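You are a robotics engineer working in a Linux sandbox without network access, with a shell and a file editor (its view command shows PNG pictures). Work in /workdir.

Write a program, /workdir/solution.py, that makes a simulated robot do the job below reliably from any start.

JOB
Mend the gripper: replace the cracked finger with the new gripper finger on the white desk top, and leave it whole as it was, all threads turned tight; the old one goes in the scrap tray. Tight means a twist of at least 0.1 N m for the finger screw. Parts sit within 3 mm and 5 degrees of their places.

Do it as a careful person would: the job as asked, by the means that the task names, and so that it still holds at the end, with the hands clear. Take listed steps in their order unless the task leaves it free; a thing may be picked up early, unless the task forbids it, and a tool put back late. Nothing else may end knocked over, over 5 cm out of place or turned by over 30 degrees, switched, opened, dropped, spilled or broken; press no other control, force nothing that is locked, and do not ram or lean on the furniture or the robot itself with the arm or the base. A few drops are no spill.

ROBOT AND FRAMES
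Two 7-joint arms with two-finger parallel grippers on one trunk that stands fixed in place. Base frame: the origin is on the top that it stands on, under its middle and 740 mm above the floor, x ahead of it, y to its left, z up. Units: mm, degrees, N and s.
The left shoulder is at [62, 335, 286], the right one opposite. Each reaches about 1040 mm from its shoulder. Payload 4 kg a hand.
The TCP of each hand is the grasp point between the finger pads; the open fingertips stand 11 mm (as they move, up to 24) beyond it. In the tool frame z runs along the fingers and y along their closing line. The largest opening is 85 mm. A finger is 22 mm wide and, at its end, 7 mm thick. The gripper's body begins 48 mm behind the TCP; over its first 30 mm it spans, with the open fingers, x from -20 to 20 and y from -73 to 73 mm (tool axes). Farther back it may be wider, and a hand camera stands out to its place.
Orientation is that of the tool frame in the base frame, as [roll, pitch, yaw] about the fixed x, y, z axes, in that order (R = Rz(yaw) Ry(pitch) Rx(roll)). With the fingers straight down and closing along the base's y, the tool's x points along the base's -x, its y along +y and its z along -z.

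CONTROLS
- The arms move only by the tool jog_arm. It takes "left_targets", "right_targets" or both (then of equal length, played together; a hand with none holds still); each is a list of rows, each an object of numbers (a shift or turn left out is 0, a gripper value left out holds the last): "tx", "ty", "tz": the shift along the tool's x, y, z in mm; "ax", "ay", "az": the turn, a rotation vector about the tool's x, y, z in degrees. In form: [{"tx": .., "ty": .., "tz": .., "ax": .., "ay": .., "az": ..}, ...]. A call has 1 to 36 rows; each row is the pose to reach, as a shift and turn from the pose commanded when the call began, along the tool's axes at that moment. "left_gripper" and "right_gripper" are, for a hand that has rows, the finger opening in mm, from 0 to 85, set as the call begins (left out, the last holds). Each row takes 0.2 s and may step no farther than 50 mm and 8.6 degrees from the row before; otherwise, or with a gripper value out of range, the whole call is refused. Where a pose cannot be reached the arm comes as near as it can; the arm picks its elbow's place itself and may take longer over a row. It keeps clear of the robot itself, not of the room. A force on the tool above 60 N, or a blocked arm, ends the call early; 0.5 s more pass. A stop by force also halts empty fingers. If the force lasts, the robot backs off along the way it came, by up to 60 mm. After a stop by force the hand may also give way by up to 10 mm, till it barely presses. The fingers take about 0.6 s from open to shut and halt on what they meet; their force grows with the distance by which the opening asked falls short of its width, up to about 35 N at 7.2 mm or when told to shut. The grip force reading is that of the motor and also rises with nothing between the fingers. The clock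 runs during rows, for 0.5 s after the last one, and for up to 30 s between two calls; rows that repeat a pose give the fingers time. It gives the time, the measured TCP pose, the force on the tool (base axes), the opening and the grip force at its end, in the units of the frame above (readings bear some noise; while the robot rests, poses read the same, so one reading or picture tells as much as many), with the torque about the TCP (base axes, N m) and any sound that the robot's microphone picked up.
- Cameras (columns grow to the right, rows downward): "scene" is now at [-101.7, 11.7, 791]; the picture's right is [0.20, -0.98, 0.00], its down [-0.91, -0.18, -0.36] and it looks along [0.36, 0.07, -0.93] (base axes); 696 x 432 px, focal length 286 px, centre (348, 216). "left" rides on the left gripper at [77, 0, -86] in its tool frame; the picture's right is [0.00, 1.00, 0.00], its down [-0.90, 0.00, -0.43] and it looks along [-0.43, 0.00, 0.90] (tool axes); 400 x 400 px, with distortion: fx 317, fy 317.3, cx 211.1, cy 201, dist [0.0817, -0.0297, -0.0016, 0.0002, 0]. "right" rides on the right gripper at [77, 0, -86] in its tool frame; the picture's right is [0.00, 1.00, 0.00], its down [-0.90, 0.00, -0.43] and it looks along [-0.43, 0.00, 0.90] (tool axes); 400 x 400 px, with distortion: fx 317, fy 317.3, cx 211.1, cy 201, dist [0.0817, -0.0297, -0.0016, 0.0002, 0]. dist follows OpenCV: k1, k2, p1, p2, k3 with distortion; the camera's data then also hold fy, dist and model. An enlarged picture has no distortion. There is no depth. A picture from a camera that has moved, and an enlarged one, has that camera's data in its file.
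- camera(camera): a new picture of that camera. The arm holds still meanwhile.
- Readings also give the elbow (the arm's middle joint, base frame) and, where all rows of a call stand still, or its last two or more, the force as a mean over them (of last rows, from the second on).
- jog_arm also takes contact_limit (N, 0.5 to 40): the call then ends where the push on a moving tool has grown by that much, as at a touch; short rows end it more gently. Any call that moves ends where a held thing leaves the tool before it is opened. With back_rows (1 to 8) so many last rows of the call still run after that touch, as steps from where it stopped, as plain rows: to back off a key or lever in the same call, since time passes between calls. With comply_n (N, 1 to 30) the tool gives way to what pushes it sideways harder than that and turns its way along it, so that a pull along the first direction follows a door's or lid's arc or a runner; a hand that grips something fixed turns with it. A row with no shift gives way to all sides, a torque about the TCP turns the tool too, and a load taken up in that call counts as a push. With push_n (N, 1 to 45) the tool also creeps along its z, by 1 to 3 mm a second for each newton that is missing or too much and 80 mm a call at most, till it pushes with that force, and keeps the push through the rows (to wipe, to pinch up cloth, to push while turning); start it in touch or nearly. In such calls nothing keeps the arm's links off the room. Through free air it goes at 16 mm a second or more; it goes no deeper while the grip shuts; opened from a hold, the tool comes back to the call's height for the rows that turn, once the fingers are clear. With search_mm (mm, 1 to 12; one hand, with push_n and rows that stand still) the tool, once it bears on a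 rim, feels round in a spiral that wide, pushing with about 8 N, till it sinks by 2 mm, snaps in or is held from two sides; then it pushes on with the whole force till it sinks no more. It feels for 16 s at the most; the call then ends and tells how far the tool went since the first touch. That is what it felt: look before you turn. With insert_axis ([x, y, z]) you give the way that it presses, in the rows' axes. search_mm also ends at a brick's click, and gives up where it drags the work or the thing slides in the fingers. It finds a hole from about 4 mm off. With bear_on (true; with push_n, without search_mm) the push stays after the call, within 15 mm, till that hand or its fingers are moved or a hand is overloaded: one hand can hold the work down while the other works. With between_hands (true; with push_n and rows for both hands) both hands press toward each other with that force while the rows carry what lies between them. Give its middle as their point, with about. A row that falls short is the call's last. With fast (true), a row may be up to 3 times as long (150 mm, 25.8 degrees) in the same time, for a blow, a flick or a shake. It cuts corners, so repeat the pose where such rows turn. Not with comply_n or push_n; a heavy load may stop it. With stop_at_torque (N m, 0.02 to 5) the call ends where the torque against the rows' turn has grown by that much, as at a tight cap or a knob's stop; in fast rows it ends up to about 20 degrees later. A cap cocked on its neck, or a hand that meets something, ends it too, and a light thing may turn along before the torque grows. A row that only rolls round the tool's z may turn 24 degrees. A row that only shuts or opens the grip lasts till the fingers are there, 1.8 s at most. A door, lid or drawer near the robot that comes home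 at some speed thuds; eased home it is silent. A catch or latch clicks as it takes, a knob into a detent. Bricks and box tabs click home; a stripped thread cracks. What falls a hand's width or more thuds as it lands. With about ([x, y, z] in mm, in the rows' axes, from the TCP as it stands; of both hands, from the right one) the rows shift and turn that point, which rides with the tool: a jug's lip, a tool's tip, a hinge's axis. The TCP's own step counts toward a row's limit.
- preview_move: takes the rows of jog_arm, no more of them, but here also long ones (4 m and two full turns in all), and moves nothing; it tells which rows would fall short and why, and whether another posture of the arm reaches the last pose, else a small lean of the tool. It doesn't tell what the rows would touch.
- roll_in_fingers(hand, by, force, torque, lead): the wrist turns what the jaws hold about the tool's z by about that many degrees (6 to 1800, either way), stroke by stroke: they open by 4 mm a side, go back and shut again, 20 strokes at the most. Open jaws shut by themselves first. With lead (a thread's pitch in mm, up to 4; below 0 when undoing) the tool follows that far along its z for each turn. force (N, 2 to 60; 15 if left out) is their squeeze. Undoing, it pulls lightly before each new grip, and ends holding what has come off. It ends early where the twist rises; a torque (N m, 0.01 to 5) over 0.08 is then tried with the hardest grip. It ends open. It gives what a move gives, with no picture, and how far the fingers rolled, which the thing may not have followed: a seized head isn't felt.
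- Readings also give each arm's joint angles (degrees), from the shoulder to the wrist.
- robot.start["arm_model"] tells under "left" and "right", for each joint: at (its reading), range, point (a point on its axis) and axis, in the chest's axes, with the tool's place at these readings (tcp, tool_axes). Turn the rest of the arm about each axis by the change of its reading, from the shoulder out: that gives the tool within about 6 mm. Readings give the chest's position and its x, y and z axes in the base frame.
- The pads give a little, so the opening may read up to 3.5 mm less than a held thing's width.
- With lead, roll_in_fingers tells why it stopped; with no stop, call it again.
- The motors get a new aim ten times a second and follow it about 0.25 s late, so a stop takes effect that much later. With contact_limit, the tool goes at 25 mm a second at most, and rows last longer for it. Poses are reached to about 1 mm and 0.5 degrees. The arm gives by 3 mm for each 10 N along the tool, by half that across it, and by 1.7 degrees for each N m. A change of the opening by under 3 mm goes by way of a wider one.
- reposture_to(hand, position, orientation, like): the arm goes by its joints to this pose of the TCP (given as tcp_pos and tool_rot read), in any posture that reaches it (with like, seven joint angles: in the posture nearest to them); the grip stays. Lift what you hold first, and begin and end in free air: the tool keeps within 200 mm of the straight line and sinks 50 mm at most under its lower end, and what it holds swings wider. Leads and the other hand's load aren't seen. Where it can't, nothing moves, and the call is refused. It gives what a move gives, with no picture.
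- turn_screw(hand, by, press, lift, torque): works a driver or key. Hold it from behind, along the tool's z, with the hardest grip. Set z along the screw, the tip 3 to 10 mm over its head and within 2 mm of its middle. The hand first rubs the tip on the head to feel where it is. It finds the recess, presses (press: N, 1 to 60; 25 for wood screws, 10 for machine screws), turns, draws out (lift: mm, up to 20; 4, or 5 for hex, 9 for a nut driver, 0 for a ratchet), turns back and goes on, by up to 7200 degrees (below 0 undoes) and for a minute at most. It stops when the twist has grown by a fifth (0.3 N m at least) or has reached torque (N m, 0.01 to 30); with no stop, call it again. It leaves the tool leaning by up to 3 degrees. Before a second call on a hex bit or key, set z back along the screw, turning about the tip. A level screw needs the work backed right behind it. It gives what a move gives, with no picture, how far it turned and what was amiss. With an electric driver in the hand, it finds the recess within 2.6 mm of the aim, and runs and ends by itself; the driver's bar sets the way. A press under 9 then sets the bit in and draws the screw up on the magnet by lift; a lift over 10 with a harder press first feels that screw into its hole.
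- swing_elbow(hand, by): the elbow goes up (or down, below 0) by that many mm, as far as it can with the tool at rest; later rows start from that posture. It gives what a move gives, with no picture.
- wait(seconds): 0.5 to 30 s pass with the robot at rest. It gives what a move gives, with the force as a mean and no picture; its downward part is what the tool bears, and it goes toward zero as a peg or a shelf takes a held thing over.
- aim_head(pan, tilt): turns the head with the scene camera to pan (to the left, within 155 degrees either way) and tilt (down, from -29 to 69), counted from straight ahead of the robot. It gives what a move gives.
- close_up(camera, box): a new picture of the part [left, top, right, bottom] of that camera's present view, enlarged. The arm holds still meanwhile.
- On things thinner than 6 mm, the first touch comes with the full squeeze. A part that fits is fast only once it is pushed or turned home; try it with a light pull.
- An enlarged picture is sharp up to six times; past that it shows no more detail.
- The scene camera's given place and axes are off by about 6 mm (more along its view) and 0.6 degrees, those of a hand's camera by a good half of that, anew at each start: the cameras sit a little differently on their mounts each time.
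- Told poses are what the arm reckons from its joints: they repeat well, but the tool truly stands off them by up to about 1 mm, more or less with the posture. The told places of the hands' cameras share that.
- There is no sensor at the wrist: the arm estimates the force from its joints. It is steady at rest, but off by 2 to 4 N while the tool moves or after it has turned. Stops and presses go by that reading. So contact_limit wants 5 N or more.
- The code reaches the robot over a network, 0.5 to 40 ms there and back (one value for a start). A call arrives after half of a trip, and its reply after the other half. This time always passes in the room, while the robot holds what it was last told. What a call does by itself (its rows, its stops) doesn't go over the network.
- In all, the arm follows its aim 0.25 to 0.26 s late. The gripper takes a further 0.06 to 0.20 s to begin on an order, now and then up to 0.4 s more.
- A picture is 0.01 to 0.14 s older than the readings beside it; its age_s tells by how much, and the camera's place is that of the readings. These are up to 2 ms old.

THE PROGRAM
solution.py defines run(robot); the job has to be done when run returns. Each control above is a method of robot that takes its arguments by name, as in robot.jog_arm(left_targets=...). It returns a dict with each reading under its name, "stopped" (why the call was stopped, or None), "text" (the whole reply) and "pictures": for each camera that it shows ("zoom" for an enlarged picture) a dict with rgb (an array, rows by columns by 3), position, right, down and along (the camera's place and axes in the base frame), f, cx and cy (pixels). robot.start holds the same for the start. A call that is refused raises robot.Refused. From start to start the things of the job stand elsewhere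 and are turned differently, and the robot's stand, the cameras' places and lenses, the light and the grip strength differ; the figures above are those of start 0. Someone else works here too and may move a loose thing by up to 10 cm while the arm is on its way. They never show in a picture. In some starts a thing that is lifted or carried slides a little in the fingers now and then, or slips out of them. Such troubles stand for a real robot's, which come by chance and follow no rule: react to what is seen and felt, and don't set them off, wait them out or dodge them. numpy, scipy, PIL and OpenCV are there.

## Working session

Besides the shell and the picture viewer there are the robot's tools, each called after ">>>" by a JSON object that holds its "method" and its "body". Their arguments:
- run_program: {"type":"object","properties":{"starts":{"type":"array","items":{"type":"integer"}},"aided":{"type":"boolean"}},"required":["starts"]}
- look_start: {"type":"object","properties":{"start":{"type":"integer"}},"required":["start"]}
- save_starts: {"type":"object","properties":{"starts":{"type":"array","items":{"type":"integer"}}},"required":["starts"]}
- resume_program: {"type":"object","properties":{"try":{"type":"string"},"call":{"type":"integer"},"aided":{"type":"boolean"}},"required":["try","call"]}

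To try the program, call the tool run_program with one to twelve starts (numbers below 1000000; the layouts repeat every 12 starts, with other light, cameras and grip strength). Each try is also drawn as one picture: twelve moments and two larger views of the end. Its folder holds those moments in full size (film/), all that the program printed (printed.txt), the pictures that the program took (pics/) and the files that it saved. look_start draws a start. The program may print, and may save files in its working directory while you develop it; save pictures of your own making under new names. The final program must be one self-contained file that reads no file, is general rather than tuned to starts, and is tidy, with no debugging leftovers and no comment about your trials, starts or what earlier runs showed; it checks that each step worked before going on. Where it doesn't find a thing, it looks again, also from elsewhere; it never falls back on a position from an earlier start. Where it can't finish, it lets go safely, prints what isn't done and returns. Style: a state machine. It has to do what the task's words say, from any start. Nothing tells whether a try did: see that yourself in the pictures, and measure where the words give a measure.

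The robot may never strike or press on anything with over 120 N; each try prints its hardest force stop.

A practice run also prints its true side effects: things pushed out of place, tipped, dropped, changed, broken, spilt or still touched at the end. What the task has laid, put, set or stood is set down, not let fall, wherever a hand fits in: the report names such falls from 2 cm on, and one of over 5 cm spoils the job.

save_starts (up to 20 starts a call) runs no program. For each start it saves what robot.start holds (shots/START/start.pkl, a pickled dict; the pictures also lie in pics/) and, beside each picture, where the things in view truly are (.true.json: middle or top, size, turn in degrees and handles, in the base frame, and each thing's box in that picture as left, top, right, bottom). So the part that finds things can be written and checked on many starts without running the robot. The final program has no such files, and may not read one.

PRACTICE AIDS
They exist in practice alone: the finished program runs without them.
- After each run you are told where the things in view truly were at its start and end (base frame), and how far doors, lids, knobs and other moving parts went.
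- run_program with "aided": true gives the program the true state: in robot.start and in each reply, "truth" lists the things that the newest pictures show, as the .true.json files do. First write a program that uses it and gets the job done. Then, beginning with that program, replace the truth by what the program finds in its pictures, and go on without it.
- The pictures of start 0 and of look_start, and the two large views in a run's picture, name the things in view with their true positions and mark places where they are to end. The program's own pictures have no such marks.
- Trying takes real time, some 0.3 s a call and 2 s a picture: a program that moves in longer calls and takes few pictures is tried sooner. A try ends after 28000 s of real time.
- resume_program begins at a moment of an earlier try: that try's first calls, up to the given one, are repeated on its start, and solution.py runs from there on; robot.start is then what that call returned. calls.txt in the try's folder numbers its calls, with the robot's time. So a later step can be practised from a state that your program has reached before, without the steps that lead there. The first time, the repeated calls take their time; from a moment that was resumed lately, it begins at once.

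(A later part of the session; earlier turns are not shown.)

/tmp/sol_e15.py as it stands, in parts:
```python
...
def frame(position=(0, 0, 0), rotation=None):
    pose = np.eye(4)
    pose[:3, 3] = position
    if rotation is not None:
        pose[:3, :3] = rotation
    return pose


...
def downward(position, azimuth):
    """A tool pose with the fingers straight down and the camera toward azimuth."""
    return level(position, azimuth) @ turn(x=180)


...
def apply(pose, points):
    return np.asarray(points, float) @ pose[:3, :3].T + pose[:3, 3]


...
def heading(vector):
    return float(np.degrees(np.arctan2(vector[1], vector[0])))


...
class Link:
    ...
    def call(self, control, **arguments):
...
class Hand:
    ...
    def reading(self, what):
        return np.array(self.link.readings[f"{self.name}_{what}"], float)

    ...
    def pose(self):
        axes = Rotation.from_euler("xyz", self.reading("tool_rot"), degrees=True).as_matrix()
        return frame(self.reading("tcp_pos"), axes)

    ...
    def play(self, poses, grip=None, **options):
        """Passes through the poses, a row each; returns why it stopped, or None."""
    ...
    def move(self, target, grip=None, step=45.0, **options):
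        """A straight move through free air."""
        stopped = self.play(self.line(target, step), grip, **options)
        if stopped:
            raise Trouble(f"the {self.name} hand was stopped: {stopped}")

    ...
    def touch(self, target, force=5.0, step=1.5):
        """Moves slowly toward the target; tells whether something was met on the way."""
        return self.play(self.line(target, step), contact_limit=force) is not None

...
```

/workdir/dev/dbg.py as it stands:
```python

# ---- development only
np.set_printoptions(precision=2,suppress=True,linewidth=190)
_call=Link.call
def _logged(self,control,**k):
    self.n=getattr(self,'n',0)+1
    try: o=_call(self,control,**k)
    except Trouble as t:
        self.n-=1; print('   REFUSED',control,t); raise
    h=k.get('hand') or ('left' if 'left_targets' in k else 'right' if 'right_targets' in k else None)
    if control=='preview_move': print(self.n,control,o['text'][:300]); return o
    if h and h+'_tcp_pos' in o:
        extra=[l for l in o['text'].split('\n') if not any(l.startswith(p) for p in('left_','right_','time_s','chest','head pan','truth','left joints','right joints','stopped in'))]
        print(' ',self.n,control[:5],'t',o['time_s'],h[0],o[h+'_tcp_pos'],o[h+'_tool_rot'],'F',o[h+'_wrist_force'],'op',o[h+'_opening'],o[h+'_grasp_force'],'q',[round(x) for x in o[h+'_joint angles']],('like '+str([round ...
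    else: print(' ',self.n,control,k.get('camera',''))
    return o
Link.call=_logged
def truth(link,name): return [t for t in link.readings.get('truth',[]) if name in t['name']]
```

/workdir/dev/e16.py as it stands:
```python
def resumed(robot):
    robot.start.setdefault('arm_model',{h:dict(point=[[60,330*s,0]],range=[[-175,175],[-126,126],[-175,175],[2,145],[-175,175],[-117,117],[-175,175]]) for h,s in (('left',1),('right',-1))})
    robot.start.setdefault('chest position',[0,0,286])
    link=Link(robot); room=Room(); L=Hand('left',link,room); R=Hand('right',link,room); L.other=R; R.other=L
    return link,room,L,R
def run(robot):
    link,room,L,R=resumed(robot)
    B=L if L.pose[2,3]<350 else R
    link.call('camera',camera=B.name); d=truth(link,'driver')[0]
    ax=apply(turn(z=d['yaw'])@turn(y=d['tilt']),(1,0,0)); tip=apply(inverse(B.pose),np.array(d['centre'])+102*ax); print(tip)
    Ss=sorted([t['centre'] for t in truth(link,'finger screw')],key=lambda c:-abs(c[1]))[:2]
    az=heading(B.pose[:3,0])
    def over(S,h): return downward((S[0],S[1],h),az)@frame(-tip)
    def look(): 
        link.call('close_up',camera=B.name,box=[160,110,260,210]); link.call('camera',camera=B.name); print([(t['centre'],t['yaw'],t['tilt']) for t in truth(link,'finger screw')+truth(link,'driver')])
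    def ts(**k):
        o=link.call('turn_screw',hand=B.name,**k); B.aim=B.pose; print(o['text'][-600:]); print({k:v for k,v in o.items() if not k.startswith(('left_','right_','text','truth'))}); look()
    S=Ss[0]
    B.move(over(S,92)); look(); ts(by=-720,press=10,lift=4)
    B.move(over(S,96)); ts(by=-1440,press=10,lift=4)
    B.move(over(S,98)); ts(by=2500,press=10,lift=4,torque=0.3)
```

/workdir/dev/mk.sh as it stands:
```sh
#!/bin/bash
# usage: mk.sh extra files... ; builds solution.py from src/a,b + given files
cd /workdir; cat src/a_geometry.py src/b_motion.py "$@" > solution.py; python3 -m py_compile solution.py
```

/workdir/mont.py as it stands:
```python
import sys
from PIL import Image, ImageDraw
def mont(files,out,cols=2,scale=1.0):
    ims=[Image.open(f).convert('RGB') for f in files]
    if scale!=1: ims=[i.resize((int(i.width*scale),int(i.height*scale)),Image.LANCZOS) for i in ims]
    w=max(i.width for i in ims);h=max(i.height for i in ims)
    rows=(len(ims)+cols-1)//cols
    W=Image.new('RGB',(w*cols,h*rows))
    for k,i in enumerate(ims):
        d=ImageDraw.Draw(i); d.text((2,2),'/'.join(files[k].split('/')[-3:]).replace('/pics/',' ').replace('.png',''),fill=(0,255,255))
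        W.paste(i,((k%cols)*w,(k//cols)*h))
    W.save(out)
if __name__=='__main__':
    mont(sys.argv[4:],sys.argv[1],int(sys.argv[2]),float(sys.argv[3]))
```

```bash
cd /workdir; cut -c1-300 runs/028_start11/printed.txt | head -12; cat runs/028_start11/calls.txt | tail -10
```

```text
  1 camera right
[  0.97  -0.4  156.  ]
  2 jog_a t 70.4 r [110.3, 88.2, 247.9] [179.9, 0.0, 90.2] F [1.1, -2.2, 1.9] op 32.8 42.6 q [81, 19, -2, 95, 1, 66, 6]   
  3 close_up right
  4 camera right
[([110.0, 67.0, 77.0], 90.0, 0), ([110.0, 89.0, 77.0], 90.0, 0), ([110.0, 88.0, 194.0], 156.0, 90)]
  5 turn_ t 120.2 r [108.0, 77.7, 240.3] [-179.8, -2.7, -48.9] F [0.3, -0.4, -1.5] op 32.8 42.8 q [135, 44, 91, 98, -42, 84, -88]  STOP the bit has found no recess ['the right forearm leant on something, up to 65 N', 'hardest press of base, trunk or arm so far: 63 N', 'turned: 0.0', 'stopped: the bi
pos: [108.0, 77.7, 240.3]
right_tool_rot: [-179.8, -2.7, -48.9]
right_wrist_force: [0.3, -0.4, -1.5]
right_mean force: [-1.15, -0.68, 2.93]
right_wrist_torque: [0.08, -0.29, -0.13]
26 69.6 s jog_arm
27 69.6 s camera
28 69.6 s camera
29 70.4 s jog_arm
30 70.4 s close_up
31 70.4 s camera
32 120.2 s turn_screw
33 120.2 s close_up
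34 120.3 s camera
35 120.9 s jog_arm
```

View /workdir/runs/028_start11/film.png

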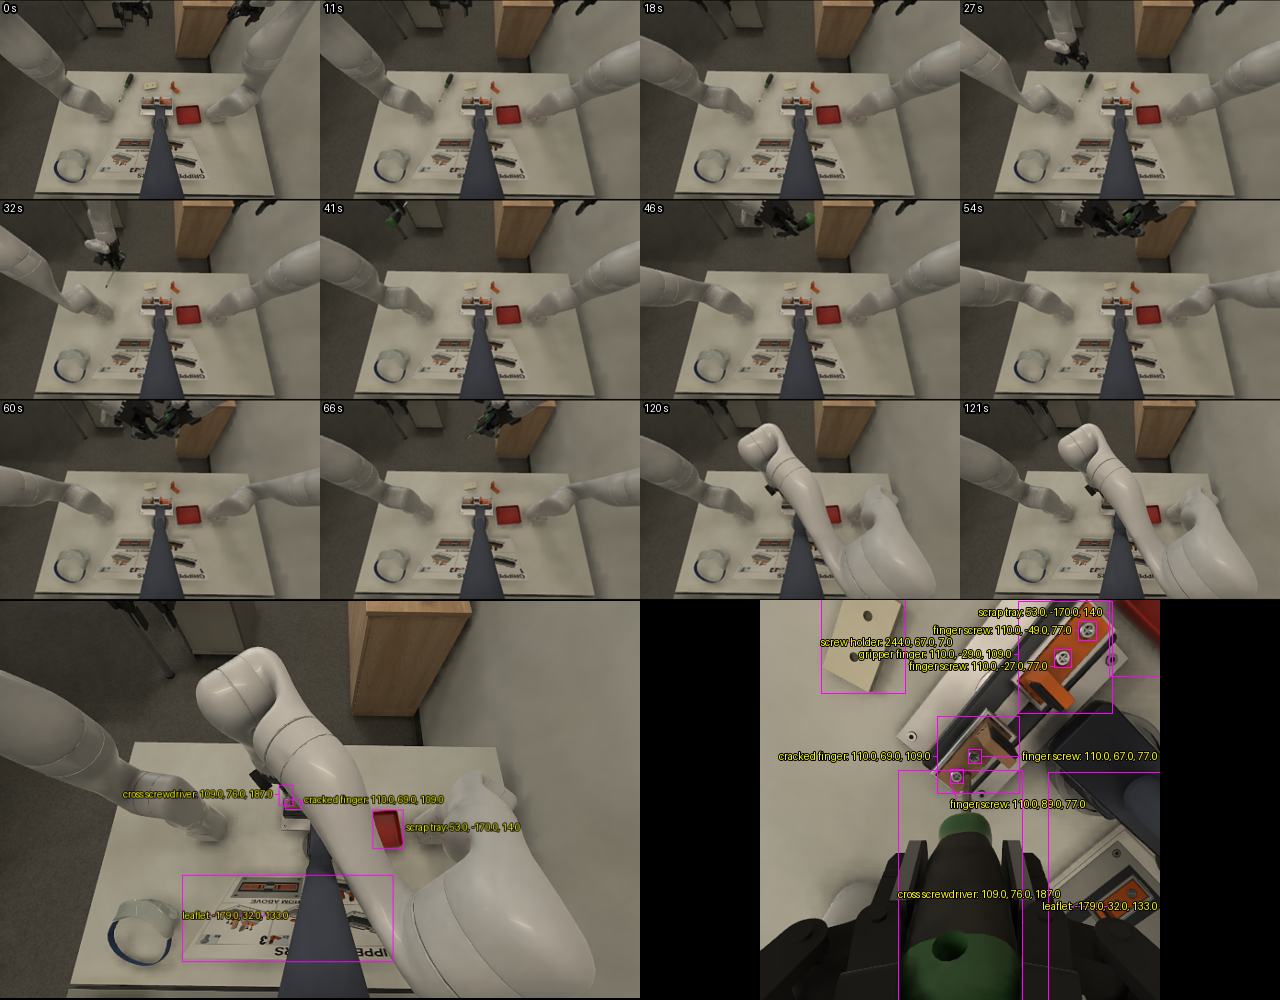

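```bash
cd /workdir
python3 - <<'E'
s=open('/workdir/dev/e16.py').read()
open('/workdir/dev/res.py','w').write(s[:s.index('def run')])
open('/workdir/dev/e17.py','w').write('''
def run(robot):
    link,room,L,R=resumed(robot)
    B=L if L.pose[2,3]<350 else R
    tip=np.array([0.97,-0.4,156.]); S=(110,89); az=90
    def over(h,a): return downward((S[0],S[1],h),az+a)@frame(-tip)
    def look(): 
        link.call('close_up',camera=B.name,box=[175,130,235,190]); link.call('camera',camera=B.name); print('   tip',apply(B.pose,tip),heading(B.pose[:3,0]),B.reading('wrist_torque'),[(t['centre'],t['yaw'],t['tilt']) for t in truth(link,'finger screw')+truth(link,'driver') if t['centre'][1]>80])
    B.move(over(90,-50)); look()
    B.touch(over(78,-50)); look(); z=apply(B.pose,tip)[2]
    B.move(over(z-2,-50)); look()
    for a in range(-35,71,15):
        B.play([over(z-3,a-8),over(z-3,a)]); look()
    B.move(over(z+4,70)); look()
''')
E
dev/mk.sh dev/dbg.py dev/res.py dev/e17.py
```

```text
(no output)
```

>>> {"method": "resume_program", "body": {"try": "runs/028_start11", "call": 29, "aided": true}}

```text
start 11: the program ran to its end; ended at 84 s after 36 calls; force stops 0; side effects: gr driver is still touched; picture: runs/029_start11/film.png
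truly, at the start (base frame, mm): gripper finger middle [222.0, -95.0, 35.0], turned -131.0 degrees; gripper finger middle [110.0, -29.0, 109.0], turned -90.0 degrees; cracked finger middle [110.0, 69.0, 109.0], turned 90.0 degrees; scrap tray top [53.0, -170.0, 4.0], turned 95.0 degrees; screw holder middle [244.0, 67.0, 7.0], turned 103.0 degrees; cross screwdriver middle [226.0, 225.0, 15.0], turned 161.0 degrees
truly, at the end (base frame, mm): gripper finger middle [222.0, -95.0, 35.0], turned -131.0 degrees; gripper finger middle [110.0, -29.0, 109.0], turned -90.0 degrees; finger screw middle [110.0, -27.0, 77.0], turned 90.0 degrees; finger screw middle [110.0, -49.0, 77.0], turned 90.0 degrees; finger screw middle [110.0, 67.0, 77.0], turned 90.0 degrees; finger screw middle [110.0, 89.0, 77.0], turned 90.0 degrees; cracked finger middle [110.0, 69.0, 109.0], turned 90.0 degrees; scrap tray top [53.0, -170.0, 4.0], turned 95.0 degrees; cross screwdriver middle [111.0, 88.0, 188.0], turned -118.0 degrees; screw holder middle [244.0, 67.0, 7.0], turned 103.0 degrees; leaflet middle [-179.0, 32.0, 133.0], turned 90.0 degrees; scrap tray middle [53.0, -170.0, 14.0], turned 95.0 degrees

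  12 camera right
   tip [108.63  90.82  81.61] 54.60000000000001 [ 0.06  0.05 -0.05] [([110.0, 89.0, 77.0], 90.0, 0), ([108.0, 90.0, 184.0], 118.0, 90)]
  13 jog_a t 77.3 r [108.2, 88.7, 237.6] [-179.8, -0.4, 69.7] F [0.9, -0.7, 6.6] op 32.8 42.9 q [82, 19, -1, 97, 0, 64, -14]   
  14 close_up right
  15 camera right
   tip [108.03  90.96  81.61] 69.7 [ 0.19  0.36 -0.32] [([110.0, 89.0, 77.0], 90.0, 0), ([108.0, 90.0, 184.0], 113.0, 89)]
  16 jog_a t 78.3 r [108.9, 88.9, 237.5] [-179.8, -0.3, 84.6] F [0.1, 1.5, 6.7] op 32.8 43.0 q [80, 19, -4, 97, 1, 64, 0]   
  17 close_up right
  18 camera right
   tip [108.13  90.77  81.51] 84.60000000000001 [-0.05  0.44 -0.06] [([110.0, 89.0, 77.0], 90.0, 0), ([108.0, 89.0, 184.0], 138.0, 90)]
  19 jog_a t 79.2 r [108.6, 88.9, 237.5] [-179.9, -0.2, 99.7] F [-0.1, -1.4, 9.4] op 32.8 42.7 q [77, 19, -8, 96, 3, 64, 14]   
  20 close_up right
  21 camera right
   tip [107.68  90.28  81.51] 99.7 [ 0.16  0.58 -0.05] [([110.0, 89.0, 77.0], 90.0, 0), ([108.0, 89.0, 184.0], 146.0, 90)]
  22 jog_a t 80.2 r [109.0, 88.9, 237.5] [-179.8, -0.2, 114.9] F [0.8, -0.2, 8.5] op 32.8 43.0 q [75, 20, -11, 96, 4, 64, 28]   
  23 close_up right
  24 camera right
   tip [107.51  89.88  81.51] 114.89999999999998 [0.21 0.54 0.03] [([110.0, 89.0, 77.0], 90.0, 0), ([109.0, 89.0, 184.0], 170.0, 90)]
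  25 jog_a t 81.2 r [108.9, 89.1, 237.5] [-179.9, -0.1, 129.9] F [2.0, -3.2, 11.5] op 32.8 42.5 q [74, 20, -12, 96, 4, 64, 42]   
  26 close_up right
  27 camera right
   tip [107.59  89.62  81.5 ] 129.9 [ 0.43  0.79 -0.07] [([110.0, 89.0, 77.0], 90.0, 0), ([109.0, 89.0, 184.0], -172.0, 90)]
  28 jog_a t 82.2 r [109.4, 89.2, 237.5] [-179.8, -0.1, 145.0] F [3.1, -3.7, 10.4] op 32.8 42.6 q [72, 20, -16, 96, 6, 65, 56]   
  29 close_up right
  30 camera right
   tip [107.84  89.14  81.5 ] 145.0 [ 0.26  0.93 -0.27] [([110.0, 89.0, 77.0], 90.0, 0), ([109.0, 89.0, 184.0], -151.0, 90)]
  31 jog_a t 83.1 r [109.8, 89.0, 237.6] [180.0, 0.0, 160.0] F [5.6, -2.9, 10.0] op 32.8 43.2 q [69, 21, -19, 96, 7, 65, 70]   
  32 close_up right
  33 camera right
   tip [108.75  88.96  81.6 ] 160.0 [ 0.56  1.16 -0.25] [([110.0, 89.0, 77.0], 90.0, 0), ([109.0, 89.0, 184.0], -130.0, 90)]
  34 jog_a t 83.9 r [110.7, 88.0, 241.5] [180.0, 0.1, 160.0] F [6.3, -1.3, 3.3] op 32.8 42.9 q [69, 20, -19, 96, 7, 65, 70]   
  35 close_up right
  36 camera right
   tip [109.91  87.86  85.5 ] 160.0 [ 0.38  1.07 -0.38] [([110.0, 89.0, 77.0], 90.0, 0), ([111.0, 88.0, 188.0], -118.0, 90)]
```

```bash
cd /workdir; grep -v "close_up\|camera" runs/029_start11/printed.txt | cut -c1-200; python3 mont.py /tmp/m.png 6 0.8 $(ls runs/029_start11/pics/*zoom.png | tail -12)
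```

```text
  1 jog_a t 72.3 r [109.6, 87.3, 245.6] [-179.8, 0.1, 39.8] F [-0.9, -2.1, -0.7] op 32.8 42.8 q [87, 18, 6, 96, -2, 66, -41]   
   tip [109.53  88.47  89.6 ] 39.79999999999999 [ 0.28 -0.31 -0.13] [([110.0, 89.0, 77.0], 90.0, 0), ([109.0, 88.0, 192.0], 120.0, 90)]
  4 jog_a t 74.5 r [109.5, 87.8, 237.6] [-179.8, 0.1, 39.9] F [-0.5, 0.3, 2.0] op 32.8 43.3 q [87, 19, 6, 97, -2, 64, -41]  STOP stopped in row 8 (right hand): the force on the tool changed by as much
   tip [109.43  88.97  81.6 ] 39.9 [-0.19 -0.08 -0.01] [([110.0, 89.0, 77.0], 90.0, 0), ([109.0, 88.0, 184.0], 121.0, 90)]
  7 jog_a t 75.3 r [108.8, 88.0, 237.6] [180.0, 0.0, 39.9] F [-0.7, 0.3, 6.4] op 32.8 43.0 q [88, 19, 6, 97, -2, 64, -41]   
   tip [109.29  88.93  81.6 ] 39.9 [-0.35  0.08 -0.06] [([110.0, 89.0, 77.0], 90.0, 0), ([109.0, 89.0, 184.0], 91.0, 90)]
  10 jog_a t 76.3 r [108.9, 89.1, 237.6] [-179.7, -0.1, 54.6] F [-0.7, 0.0, 5.9] op 32.8 42.6 q [85, 19, 2, 97, -1, 64, -27]   
   tip [108.63  90.82  81.61] 54.60000000000001 [ 0.06  0.05 -0.05] [([110.0, 89.0, 77.0], 90.0, 0), ([108.0, 90.0, 184.0], 118.0, 90)]
  13 jog_a t 77.3 r [108.2, 88.7, 237.6] [-179.8, -0.4, 69.7] F [0.9, -0.7, 6.6] op 32.8 42.9 q [82, 19, -1, 97, 0, 64, -14]   
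   tip [108.03  90.96  81.61] 69.7 [ 0.19  0.36 -0.32] [([110.0, 89.0, 77.0], 90.0, 0), ([108.0, 90.0, 184.0], 113.0, 89)]
  16 jog_a t 78.3 r [108.9, 88.9, 237.5] [-179.8, -0.3, 84.6] F [0.1, 1.5, 6.7] op 32.8 43.0 q [80, 19, -4, 97, 1, 64, 0]   
   tip [108.13  90.77  81.51] 84.60000000000001 [-0.05  0.44 -0.06] [([110.0, 89.0, 77.0], 90.0, 0), ([108.0, 89.0, 184.0], 138.0, 90)]
  19 jog_a t 79.2 r [108.6, 88.9, 237.5] [-179.9, -0.2, 99.7] F [-0.1, -1.4, 9.4] op 32.8 42.7 q [77, 19, -8, 96, 3, 64, 14]   
   tip [107.68  90.28  81.51] 99.7 [ 0.16  0.58 -0.05] [([110.0, 89.0, 77.0], 90.0, 0), ([108.0, 89.0, 184.0], 146.0, 90)]
  22 jog_a t 80.2 r [109.0, 88.9, 237.5] [-179.8, -0.2, 114.9] F [0.8, -0.2, 8.5] op 32.8 43.0 q [75, 20, -11, 96, 4, 64, 28]   
   tip [107.51  89.88  81.51] 114.89999999999998 [0.21 0.54 0.03] [([110.0, 89.0, 77.0], 90.0, 0), ([109.0, 89.0, 184.0], 170.0, 90)]
  25 jog_a t 81.2 r [108.9, 89.1, 237.5] [-179.9, -0.1, 129.9] F [2.0, -3.2, 11.5] op 32.8 42.5 q [74, 20, -12, 96, 4, 64, 42]   
   tip [107.59  89.62  81.5 ] 129.9 [ 0.43  0.79 -0.07] [([110.0, 89.0, 77.0], 90.0, 0), ([109.0, 89.0, 184.0], -172.0, 90)]
  28 jog_a t 82.2 r [109.4, 89.2, 237.5] [-179.8, -0.1, 145.0] F [3.1, -3.7, 10.4] op 32.8 42.6 q [72, 20, -16, 96, 6, 65, 56]   
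   tip [107.84  89.14  81.5 ] 145.0 [ 0.26  0.93 -0.27] [([110.0, 89.0, 77.0], 90.0, 0), ([109.0, 89.0, 184.0], -151.0, 90)]
  31 jog_a t 83.1 r [109.8, 89.0, 237.6] [180.0, 0.0, 160.0] F [5.6, -2.9, 10.0] op 32.8 43.2 q [69, 21, -19, 96, 7, 65, 70]   
   tip [108.75  88.96  81.6 ] 160.0 [ 0.56  1.16 -0.25] [([110.0, 89.0, 77.0], 90.0, 0), ([109.0, 89.0, 184.0], -130.0, 90)]
  34 jog_a t 83.9 r [110.7, 88.0, 241.5] [180.0, 0.1, 160.0] F [6.3, -1.3, 3.3] op 32.8 42.9 q [69, 20, -19, 96, 7, 65, 70]   
   tip [109.91  87.86  85.5 ] 160.0 [ 0.38  1.07 -0.38] [([110.0, 89.0, 77.0], 90.0, 0), ([111.0, 88.0, 188.0], -118.0, 90)]
```

View /tmp/m.png

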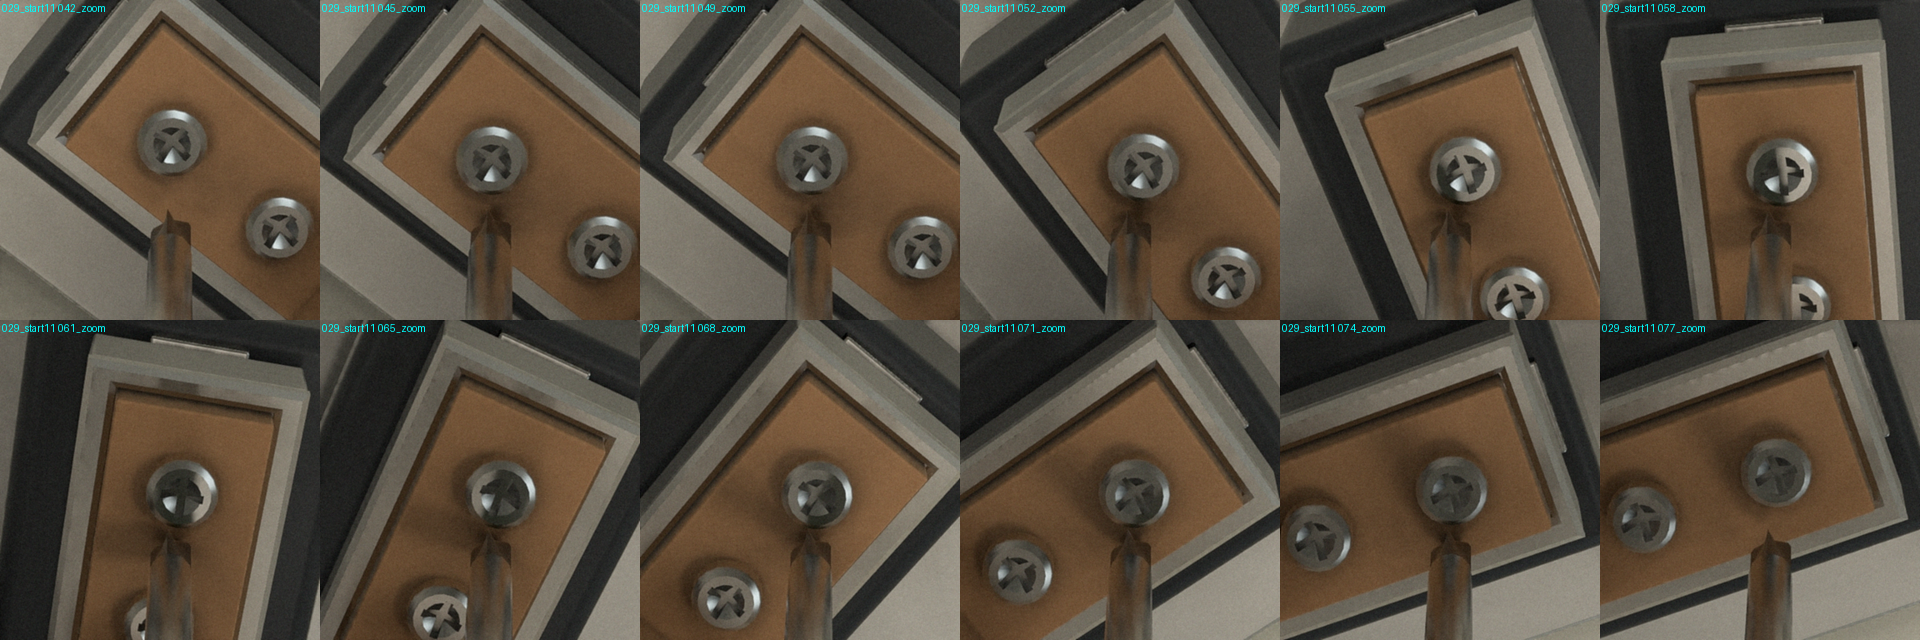

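```bash
cd /workdir; sed -i 's/tip=np.array(\[0.97,-0.4,156.\])/tip=np.array([-5.2,-0.2,155.6])/; s/B.move(over(90,-50))/B.move(over(93,0)); B.move(over(90,-50))/' dev/e17.py; dev/mk.sh dev/dbg.py dev/res.py dev/e17.py
```

```text
(no output)
```

>>> {"method": "resume_program", "body": {"try": "runs/028_start11", "call": 29, "aided": true}}

```text
start 11: the program ran to its end; ended at 84 s after 37 calls; force stops 0; side effects: gr driver is still touched; picture: runs/030_start11/film.png
truly, at the start (base frame, mm): gripper finger middle [222.0, -95.0, 35.0], turned -131.0 degrees; gripper finger middle [110.0, -29.0, 109.0], turned -90.0 degrees; cracked finger middle [110.0, 69.0, 109.0], turned 90.0 degrees; scrap tray top [53.0, -170.0, 4.0], turned 95.0 degrees; screw holder middle [244.0, 67.0, 7.0], turned 103.0 degrees; cross screwdriver middle [226.0, 225.0, 15.0], turned 161.0 degrees
truly, at the end (base frame, mm): gripper finger middle [222.0, -95.0, 35.0], turned -131.0 degrees; gripper finger middle [110.0, -29.0, 109.0], turned -90.0 degrees; finger screw middle [110.0, -27.0, 77.0], turned 90.0 degrees; finger screw middle [110.0, -49.0, 77.0], turned 90.0 degrees; finger screw middle [110.0, 67.0, 77.0], turned 90.0 degrees; finger screw middle [110.0, 89.0, 77.0], turned 90.0 degrees; cracked finger middle [110.0, 69.0, 109.0], turned 90.0 degrees; scrap tray top [53.0, -170.0, 4.0], turned 95.0 degrees; cross screwdriver middle [104.0, 91.0, 192.0], turned 171.0 degrees; screw holder middle [244.0, 67.0, 7.0], turned 103.0 degrees; leaflet middle [-179.0, 32.0, 133.0], turned 90.0 degrees; scrap tray middle [53.0, -170.0, 14.0], turned 95.0 degrees
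  13 camera right
   tip [109.21  89.57  86.  ] 55.0 [-0.13  0.23  0.22] [([110.0, 89.0, 77.0], 90.0, 0), ([112.0, 94.0, 188.0], 127.0, 90)]
  14 jog_a t 77.5 r [111.6, 94.0, 241.7] [-179.6, -0.3, 70.1] F [-0.6, 0.1, 5.0] op 32.8 43.1 q [82, 19, -1, 95, 0, 65, -13]   
  15 close_up right
  16 camera right
   tip [108.9   90.31  86.08] 70.1 [-0.1   0.23 -0.02] [([110.0, 89.0, 77.0], 90.0, 0), ([111.0, 95.0, 188.0], 130.0, 90)]
  17 jog_a t 78.5 r [109.7, 95.1, 241.7] [-179.8, -0.3, 84.8] F [0.4, 0.6, 5.3] op 32.8 43.1 q [80, 20, -4, 95, 1, 65, 0]   
  18 close_up right
  19 camera right
   tip [108.56  90.8   86.08] 84.80000000000001 [0.3  0.83 0.18] [([110.0, 89.0, 77.0], 90.0, 0), ([109.0, 96.0, 188.0], 136.0, 90)]
  20 jog_a t 79.5 r [108.6, 94.5, 241.9] [-179.7, -0.5, 100.0] F [3.0, -1.2, 7.1] op 32.8 43.4 q [77, 20, -8, 95, 2, 65, 14]   
  21 close_up right
  22 camera right
   tip [108.27  90.54  86.26] 100.00000000000001 [0.34 1.08 0.03] [([110.0, 89.0, 77.0], 90.0, 0), ([108.0, 95.0, 188.0], 146.0, 89)]
  23 jog_a t 80.5 r [107.3, 94.5, 241.7] [-179.6, -0.5, 114.8] F [1.8, -0.3, 7.6] op 32.8 43.5 q [75, 20, -11, 95, 4, 65, 28]   
  24 close_up right
  25 camera right
   tip [107.74  90.47  86.07] 114.79999999999998 [ 0.32  0.99 -0.16] [([110.0, 89.0, 77.0], 90.0, 0), ([106.0, 95.0, 188.0], 162.0, 89)]
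  26 jog_a t 81.5 r [106.3, 93.7, 239.6] [-179.9, -0.8, 129.7] F [3.2, -0.1, 5.4] op 32.8 43.3 q [74, 20, -13, 96, 4, 64, 42]   
  27 close_up right
  28 camera right
   tip [107.87  91.07  83.94] 129.7 [ 0.51  0.91 -0.05] [([110.0, 89.0, 77.0], 90.0, 0), ([105.0, 95.0, 186.0], 143.0, 89)]
  29 jog_a t 82.4 r [104.8, 92.2, 240.0] [-180.0, -0.5, 145.1] F [2.8, 0.3, 6.1] op 32.8 42.5 q [72, 20, -16, 96, 6, 65, 56]   
  30 close_up right
  31 camera right
   tip [107.84  89.84  84.36] 145.10000000000002 [ 0.39  1.28 -0.03] [([110.0, 89.0, 77.0], 90.0, 0), ([104.0, 93.0, 186.0], 153.0, 89)]
  32 jog_a t 83.4 r [104.0, 90.3, 239.6] [179.9, -0.4, 160.0] F [5.4, -1.1, 6.5] op 32.8 42.4 q [69, 20, -20, 96, 7, 65, 69]   
  33 close_up right
  34 camera right
   tip [107.89  88.96  83.97] 160.0 [0.52 1.7  0.02] [([110.0, 89.0, 77.0], 90.0, 0), ([103.0, 91.0, 186.0], 164.0, 89)]
  35 jog_a t 84.3 r [105.1, 90.3, 245.3] [180.0, 0.3, 159.8] F [6.7, -2.8, 2.2] op 32.8 43.1 q [70, 20, -20, 95, 8, 66, 69]   
  36 close_up right
  37 camera right
   tip [110.68  88.04  89.73] 159.8 [ 0.46  1.26 -0.06] [([110.0, 89.0, 77.0], 90.0, 0), ([104.0, 91.0, 192.0], 171.0, 89)]
```

```bash
cd /workdir; grep -v "close_up\|camera" runs/030_start11/printed.txt | cut -c1-170; python3 mont.py /tmp/m.png 6 0.8 $(ls runs/030_start11/pics/*zoom.png | tail -12)
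```

```text
  1 jog_a t 71.1 r [109.5, 93.8, 248.3] [179.9, 0.0, 89.7] F [2.0, -2.4, 1.4] op 32.8 42.8 q [82, 19, -2, 94, 1, 66, 6]   
  2 jog_a t 73.0 r [113.6, 91.5, 245.5] [-179.8, 0.0, 39.7] F [-0.9, -1.6, 0.7] op 32.8 42.5 q [87, 19, 6, 95, -2, 66, -40]   
   tip [109.12  88.75  89.9 ] 39.7 [ 0.22 -0.45 -0.3 ] [([110.0, 89.0, 77.0], 90.0, 0), ([113.0, 92.0, 192.0], 113.0, 90)]
  5 jog_a t 74.8 r [113.9, 92.0, 241.8] [-179.9, 0.1, 39.8] F [-0.8, 0.1, 0.3] op 32.8 42.4 q [87, 19, 6, 96, -2, 65, -40]  STOP stopped in row 6 (right hand): the force 
   tip [109.39  88.86  86.21] 39.8 [-0.18 -0.07  0.06] [([110.0, 89.0, 77.0], 90.0, 0), ([114.0, 93.0, 188.0], 116.0, 90)]
  8 jog_a t 75.6 r [113.9, 92.1, 241.8] [-179.9, 0.1, 39.8] F [-0.6, 0.0, 4.4] op 32.8 42.8 q [87, 19, 6, 96, -2, 65, -40]   
   tip [109.39  88.96  86.21] 39.8 [-0.3  -0.02  0.05] [([110.0, 89.0, 77.0], 90.0, 0), ([114.0, 93.0, 188.0], 119.0, 90)]
  11 jog_a t 76.6 r [112.8, 93.4, 241.6] [-179.8, 0.0, 55.0] F [-0.4, -0.2, 4.5] op 32.8 42.8 q [84, 19, 3, 95, -1, 65, -26]   
   tip [109.21  89.57  86.  ] 55.0 [-0.13  0.23  0.22] [([110.0, 89.0, 77.0], 90.0, 0), ([112.0, 94.0, 188.0], 127.0, 90)]
  14 jog_a t 77.5 r [111.6, 94.0, 241.7] [-179.6, -0.3, 70.1] F [-0.6, 0.1, 5.0] op 32.8 43.1 q [82, 19, -1, 95, 0, 65, -13]   
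   tip [108.9   90.31  86.08] 70.1 [-0.1   0.23 -0.02] [([110.0, 89.0, 77.0], 90.0, 0), ([111.0, 95.0, 188.0], 130.0, 90)]
  17 jog_a t 78.5 r [109.7, 95.1, 241.7] [-179.8, -0.3, 84.8] F [0.4, 0.6, 5.3] op 32.8 43.1 q [80, 20, -4, 95, 1, 65, 0]   
   tip [108.56  90.8   86.08] 84.80000000000001 [0.3  0.83 0.18] [([110.0, 89.0, 77.0], 90.0, 0), ([109.0, 96.0, 188.0], 136.0, 90)]
  20 jog_a t 79.5 r [108.6, 94.5, 241.9] [-179.7, -0.5, 100.0] F [3.0, -1.2, 7.1] op 32.8 43.4 q [77, 20, -8, 95, 2, 65, 14]   
   tip [108.27  90.54  86.26] 100.00000000000001 [0.34 1.08 0.03] [([110.0, 89.0, 77.0], 90.0, 0), ([108.0, 95.0, 188.0], 146.0, 89)]
  23 jog_a t 80.5 r [107.3, 94.5, 241.7] [-179.6, -0.5, 114.8] F [1.8, -0.3, 7.6] op 32.8 43.5 q [75, 20, -11, 95, 4, 65, 28]   
   tip [107.74  90.47  86.07] 114.79999999999998 [ 0.32  0.99 -0.16] [([110.0, 89.0, 77.0], 90.0, 0), ([106.0, 95.0, 188.0], 162.0, 89)]
  26 jog_a t 81.5 r [106.3, 93.7, 239.6] [-179.9, -0.8, 129.7] F [3.2, -0.1, 5.4] op 32.8 43.3 q [74, 20, -13, 96, 4, 64, 42]   
   tip [107.87  91.07  83.94] 129.7 [ 0.51  0.91 -0.05] [([110.0, 89.0, 77.0], 90.0, 0), ([105.0, 95.0, 186.0], 143.0, 89)]
  29 jog_a t 82.4 r [104.8, 92.2, 240.0] [-180.0, -0.5, 145.1] F [2.8, 0.3, 6.1] op 32.8 42.5 q [72, 20, -16, 96, 6, 65, 56]   
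   tip [107.84  89.84  84.36] 145.10000000000002 [ 0.39  1.28 -0.03] [([110.0, 89.0, 77.0], 90.0, 0), ([104.0, 93.0, 186.0], 153.0, 89)]
  32 jog_a t 83.4 r [104.0, 90.3, 239.6] [179.9, -0.4, 160.0] F [5.4, -1.1, 6.5] op 32.8 42.4 q [69, 20, -20, 96, 7, 65, 69]   
   tip [107.89  88.96  83.97] 160.0 [0.52 1.7  0.02] [([110.0, 89.0, 77.0], 90.0, 0), ([103.0, 91.0, 186.0], 164.0, 89)]
  35 jog_a t 84.3 r [105.1, 90.3, 245.3] [180.0, 0.3, 159.8] F [6.7, -2.8, 2.2] op 32.8 43.1 q [70, 20, -20, 95, 8, 66, 69]   
   tip [110.68  88.04  89.73] 159.8 [ 0.46  1.26 -0.06] [([110.0, 89.0, 77.0], 90.0, 0), ([104.0, 91.0, 192.0], 171.0, 89)]
```

View /tmp/m.png

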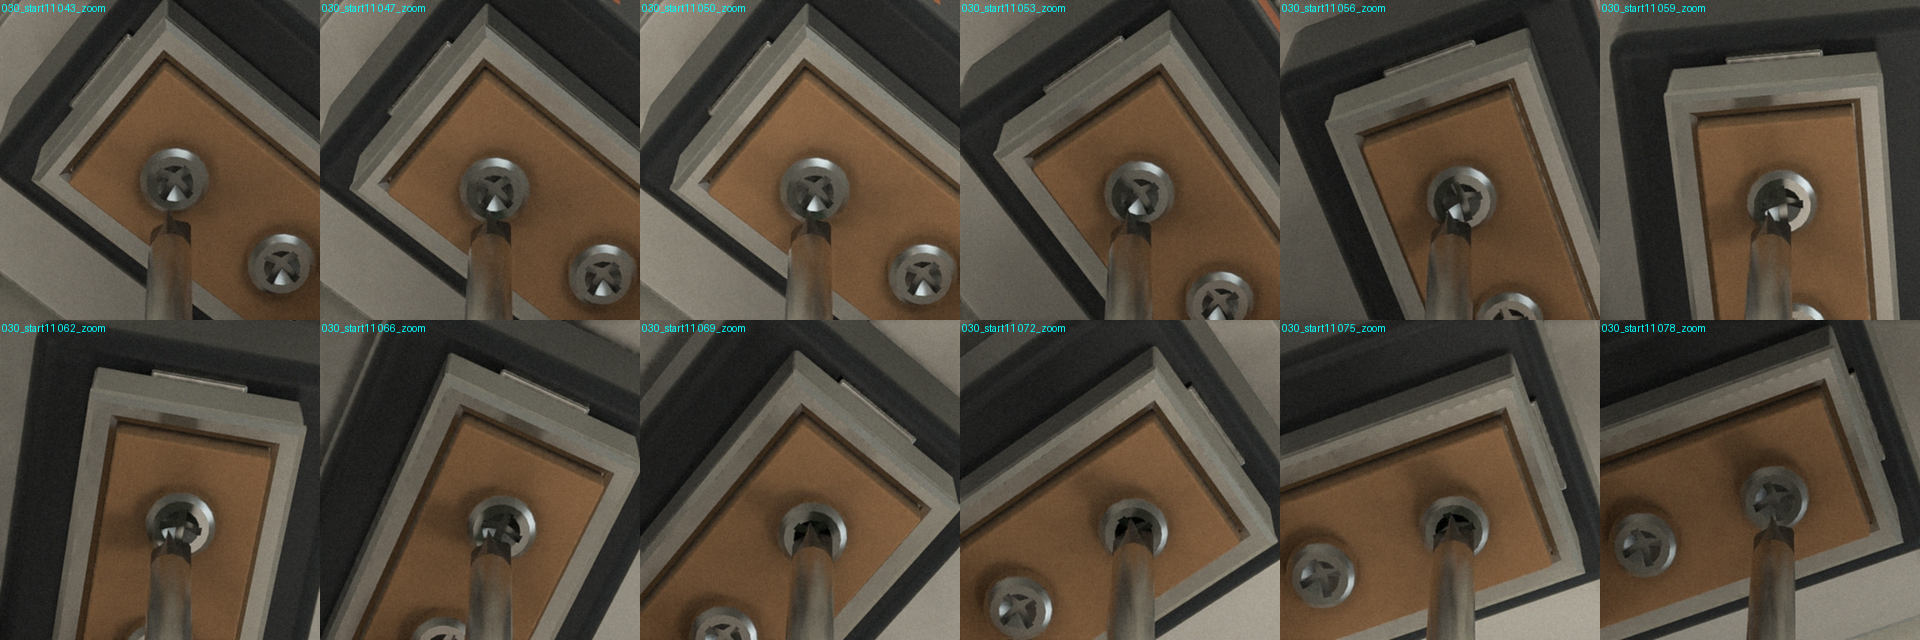

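```bash
cd /workdir; cat > dev/e17.py <<'E'

def run(robot):
    link,room,L,R=resumed(robot)
    B=L if L.pose[2,3]<350 else R
    tip=np.array([-8.3,-0.2,155.6]); S=(110,89); az=90
    def over(h,a): return downward((S[0],S[1],h),az+a)@frame(-tip)
    def look(): 
        link.call('close_up',camera=B.name,box=[175,130,235,190]); link.call('camera',camera=B.name); print('   tip',apply(B.pose,tip),round(heading(B.pose[:3,0])),B.reading('wrist_force'),B.reading('wrist_torque'),[(t['centre'],t['yaw'],t['tilt']) for t in truth(link,'finger screw')+truth(link,'driver') if t['centre'][1]>80])
    B.move(over(93,0)); B.move(over(89,-50)); look()
    B.touch(over(78,-50)); look(); z=apply(B.pose,tip)[2]
    B.move(over(80,-50)); look()
    for a in range(-35,71,15):
        B.play([over(80,a-8),over(80,a)]); look()
    B.move(over(89,70)); look()
E
dev/mk.sh dev/dbg.py dev/res.py dev/e17.py
```

```text
(no output)
```

>>> {"method": "resume_program", "body": {"try": "runs/028_start11", "call": 29, "aided": true}}

```text
start 11: the program ran to its end; ended at 84 s after 37 calls; force stops 0; side effects: gr driver is still touched; picture: runs/031_start11/film.png
truly, at the start (base frame, mm): gripper finger middle [222.0, -95.0, 35.0], turned -131.0 degrees; gripper finger middle [110.0, -29.0, 109.0], turned -90.0 degrees; cracked finger middle [110.0, 69.0, 109.0], turned 90.0 degrees; scrap tray top [53.0, -170.0, 4.0], turned 95.0 degrees; screw holder middle [244.0, 67.0, 7.0], turned 103.0 degrees; cross screwdriver middle [226.0, 225.0, 15.0], turned 161.0 degrees
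truly, at the end (base frame, mm): gripper finger middle [222.0, -95.0, 35.0], turned -131.0 degrees; gripper finger middle [110.0, -29.0, 109.0], turned -90.0 degrees; finger screw middle [110.0, -27.0, 77.0], turned 90.0 degrees; finger screw middle [110.0, -49.0, 77.0], turned 90.0 degrees; finger screw middle [110.0, 67.0, 77.0], turned 90.0 degrees; finger screw middle [110.0, 89.0, 78.0], turned 165.0 degrees; cracked finger middle [110.0, 69.0, 109.0], turned 90.0 degrees; scrap tray top [53.0, -170.0, 4.0], turned 95.0 degrees; cross screwdriver middle [101.0, 91.0, 191.0], turned -175.0 degrees; screw holder middle [244.0, 67.0, 7.0], turned 103.0 degrees; leaflet middle [-179.0, 32.0, 133.0], turned 90.0 degrees; scrap tray middle [53.0, -170.0, 14.0], turned 95.0 degrees
.0, 89.0, 77.0], 90.0, 0), ([115.0, 96.0, 186.0], 103.0, 90)]
  14 jog_a t 77.8 r [113.5, 97.2, 239.8] [-179.8, -0.1, 70.0] F [3.0, -0.4, 6.6] op 32.8 42.7 q [82, 20, -1, 95, 0, 65, -13]   
  15 close_up right
  16 camera right
   tip [110.06  89.91  84.19] 70 [ 3.  -0.4  6.6] [-0.1   0.07  0.05] [([110.0, 89.0, 77.0], 90.0, 0), ([113.0, 98.0, 186.0], 127.0, 90)]
  17 jog_a t 78.7 r [111.6, 97.2, 238.7] [-179.7, -0.3, 85.0] F [3.0, 0.0, 6.4] op 32.8 43.1 q [80, 20, -4, 95, 1, 65, 1]   
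  18 close_up right
  19 camera right
   tip [109.94  89.83  83.06] 85 [3.  0.  6.4] [-0.02  0.25  0.08] [([110.0, 89.0, 77.0], 90.0, 0), ([111.0, 98.0, 185.0], 130.0, 89)]
  20 jog_a t 79.7 r [109.2, 97.3, 238.6] [-179.8, -0.3, 99.9] F [5.4, -2.0, 7.0] op 32.8 42.5 q [77, 20, -8, 95, 3, 65, 14]   
  21 close_up right
  22 camera right
   tip [109.75  89.8   82.96] 100 [ 5.4 -2.   7. ] [0.25 0.72 0.04] [([110.0, 89.0, 78.0], 105.0, 0), ([108.0, 98.0, 185.0], 145.0, 90)]
  23 jog_a t 80.7 r [107.1, 97.1, 238.8] [-179.7, -0.3, 114.9] F [4.5, -1.3, 7.5] op 32.8 42.4 q [75, 21, -11, 95, 4, 65, 28]   
  24 close_up right
  25 camera right
   tip [109.33  89.88  83.16] 115 [ 4.5 -1.3  7.5] [ 0.34  0.59 -0.1 ] [([110.0, 89.0, 78.0], 120.0, 0), ([106.0, 97.0, 185.0], 152.0, 89)]
  26 jog_a t 81.7 r [104.4, 95.3, 238.8] [180.0, -0.2, 130.1] F [4.6, -1.9, 8.7] op 32.8 42.6 q [74, 20, -13, 95, 5, 65, 42]   
  27 close_up right
  28 camera right
   tip [109.24  89.24  83.17] 130 [ 4.6 -1.9  8.7] [ 0.12  0.85 -0.01] [([110.0, 89.0, 78.0], 135.0, 0), ([104.0, 96.0, 185.0], 158.0, 90)]
  29 jog_a t 82.6 r [103.6, 93.6, 239.1] [-180.0, -0.5, 144.8] F [5.3, -1.9, 9.5] op 32.8 42.6 q [72, 21, -16, 95, 6, 65, 55]   
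  30 close_up right
  31 camera right
   tip [109.16  89.44  83.43] 145 [ 5.3 -1.9  9.5] [0.27 0.77 0.03] [([110.0, 89.0, 78.0], 150.0, 0), ([103.0, 94.0, 185.0], 170.0, 89)]
  32 jog_a t 83.6 r [102.1, 91.7, 238.9] [-180.0, -0.3, 159.9] F [7.2, -1.9, 10.4] op 32.8 43.3 q [69, 21, -20, 95, 7, 65, 69]   
  33 close_up right
  34 camera right
   tip [109.06  88.94  83.26] 160 [ 7.2 -1.9 10.4] [ 0.08  1.18 -0.08] [([110.0, 89.0, 78.0], 165.0, 0), ([102.0, 92.0, 185.0], -171.0, 89)]
  35 jog_a t 84.4 r [101.5, 91.3, 244.2] [-179.9, -0.6, 159.9] F [6.5, -2.2, 2.7] op 32.8 42.7 q [69, 20, -20, 95, 7, 66, 69]   
  36 close_up right
  37 camera right
   tip [107.6   88.56  88.52] 160 [ 6.5 -2.2  2.7] [ 0.3   1.12 -0.1 ] [([110.0, 89.0, 78.0], 165.0, 0), ([101.0, 91.0, 191.0], -175.0, 89)]
```

```bash
cd /workdir; grep "tip" runs/031_start11/printed.txt | cut -c1-170; python3 mont.py /tmp/m.png 6 0.8 $(ls runs/031_start11/pics/*zoom.png | tail -12)
```

```text
   tip [109.24  88.77  88.9 ] 40 [-1.  -1.5  0.6] [ 0.22 -0.45 -0.29] [([110.0, 89.0, 77.0], 90.0, 0), ([116.0, 94.0, 191.0], 110.0, 90)]
   tip [110.8   89.35  84.06] 40 [-0.6  0.2  0.6] [-0.11 -0.07  0.02] [([110.0, 89.0, 77.0], 90.0, 0), ([117.0, 95.0, 186.0], 67.0, 89)]
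   tip [110.78  89.21  84.09] 40 [-0.1 -0.6  7.5] [-0.33 -0.32  0.18] [([110.0, 89.0, 77.0], 90.0, 0), ([117.0, 95.0, 186.0], 82.0, 90)]
   tip [110.56  89.52  84.07] 55 [2.8 0.2 6.6] [-0.33  0.01  0.23] [([110.0, 89.0, 77.0], 90.0, 0), ([115.0, 96.0, 186.0], 103.0, 90)]
   tip [110.06  89.91  84.19] 70 [ 3.  -0.4  6.6] [-0.1   0.07  0.05] [([110.0, 89.0, 77.0], 90.0, 0), ([113.0, 98.0, 186.0], 127.0, 90)]
   tip [109.94  89.83  83.06] 85 [3.  0.  6.4] [-0.02  0.25  0.08] [([110.0, 89.0, 77.0], 90.0, 0), ([111.0, 98.0, 185.0], 130.0, 89)]
   tip [109.75  89.8   82.96] 100 [ 5.4 -2.   7. ] [0.25 0.72 0.04] [([110.0, 89.0, 78.0], 105.0, 0), ([108.0, 98.0, 185.0], 145.0, 90)]
   tip [109.33  89.88  83.16] 115 [ 4.5 -1.3  7.5] [ 0.34  0.59 -0.1 ] [([110.0, 89.0, 78.0], 120.0, 0), ([106.0, 97.0, 185.0], 152.0, 89)]
   tip [109.24  89.24  83.17] 130 [ 4.6 -1.9  8.7] [ 0.12  0.85 -0.01] [([110.0, 89.0, 78.0], 135.0, 0), ([104.0, 96.0, 185.0], 158.0, 90)]
   tip [109.16  89.44  83.43] 145 [ 5.3 -1.9  9.5] [0.27 0.77 0.03] [([110.0, 89.0, 78.0], 150.0, 0), ([103.0, 94.0, 185.0], 170.0, 89)]
   tip [109.06  88.94  83.26] 160 [ 7.2 -1.9 10.4] [ 0.08  1.18 -0.08] [([110.0, 89.0, 78.0], 165.0, 0), ([102.0, 92.0, 185.0], -171.0, 89)]
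   tip [107.6   88.56  88.52] 160 [ 6.5 -2.2  2.7] [ 0.3   1.12 -0.1 ] [([110.0, 89.0, 78.0], 165.0, 0), ([101.0, 91.0, 191.0], -175.0, 89)]
```

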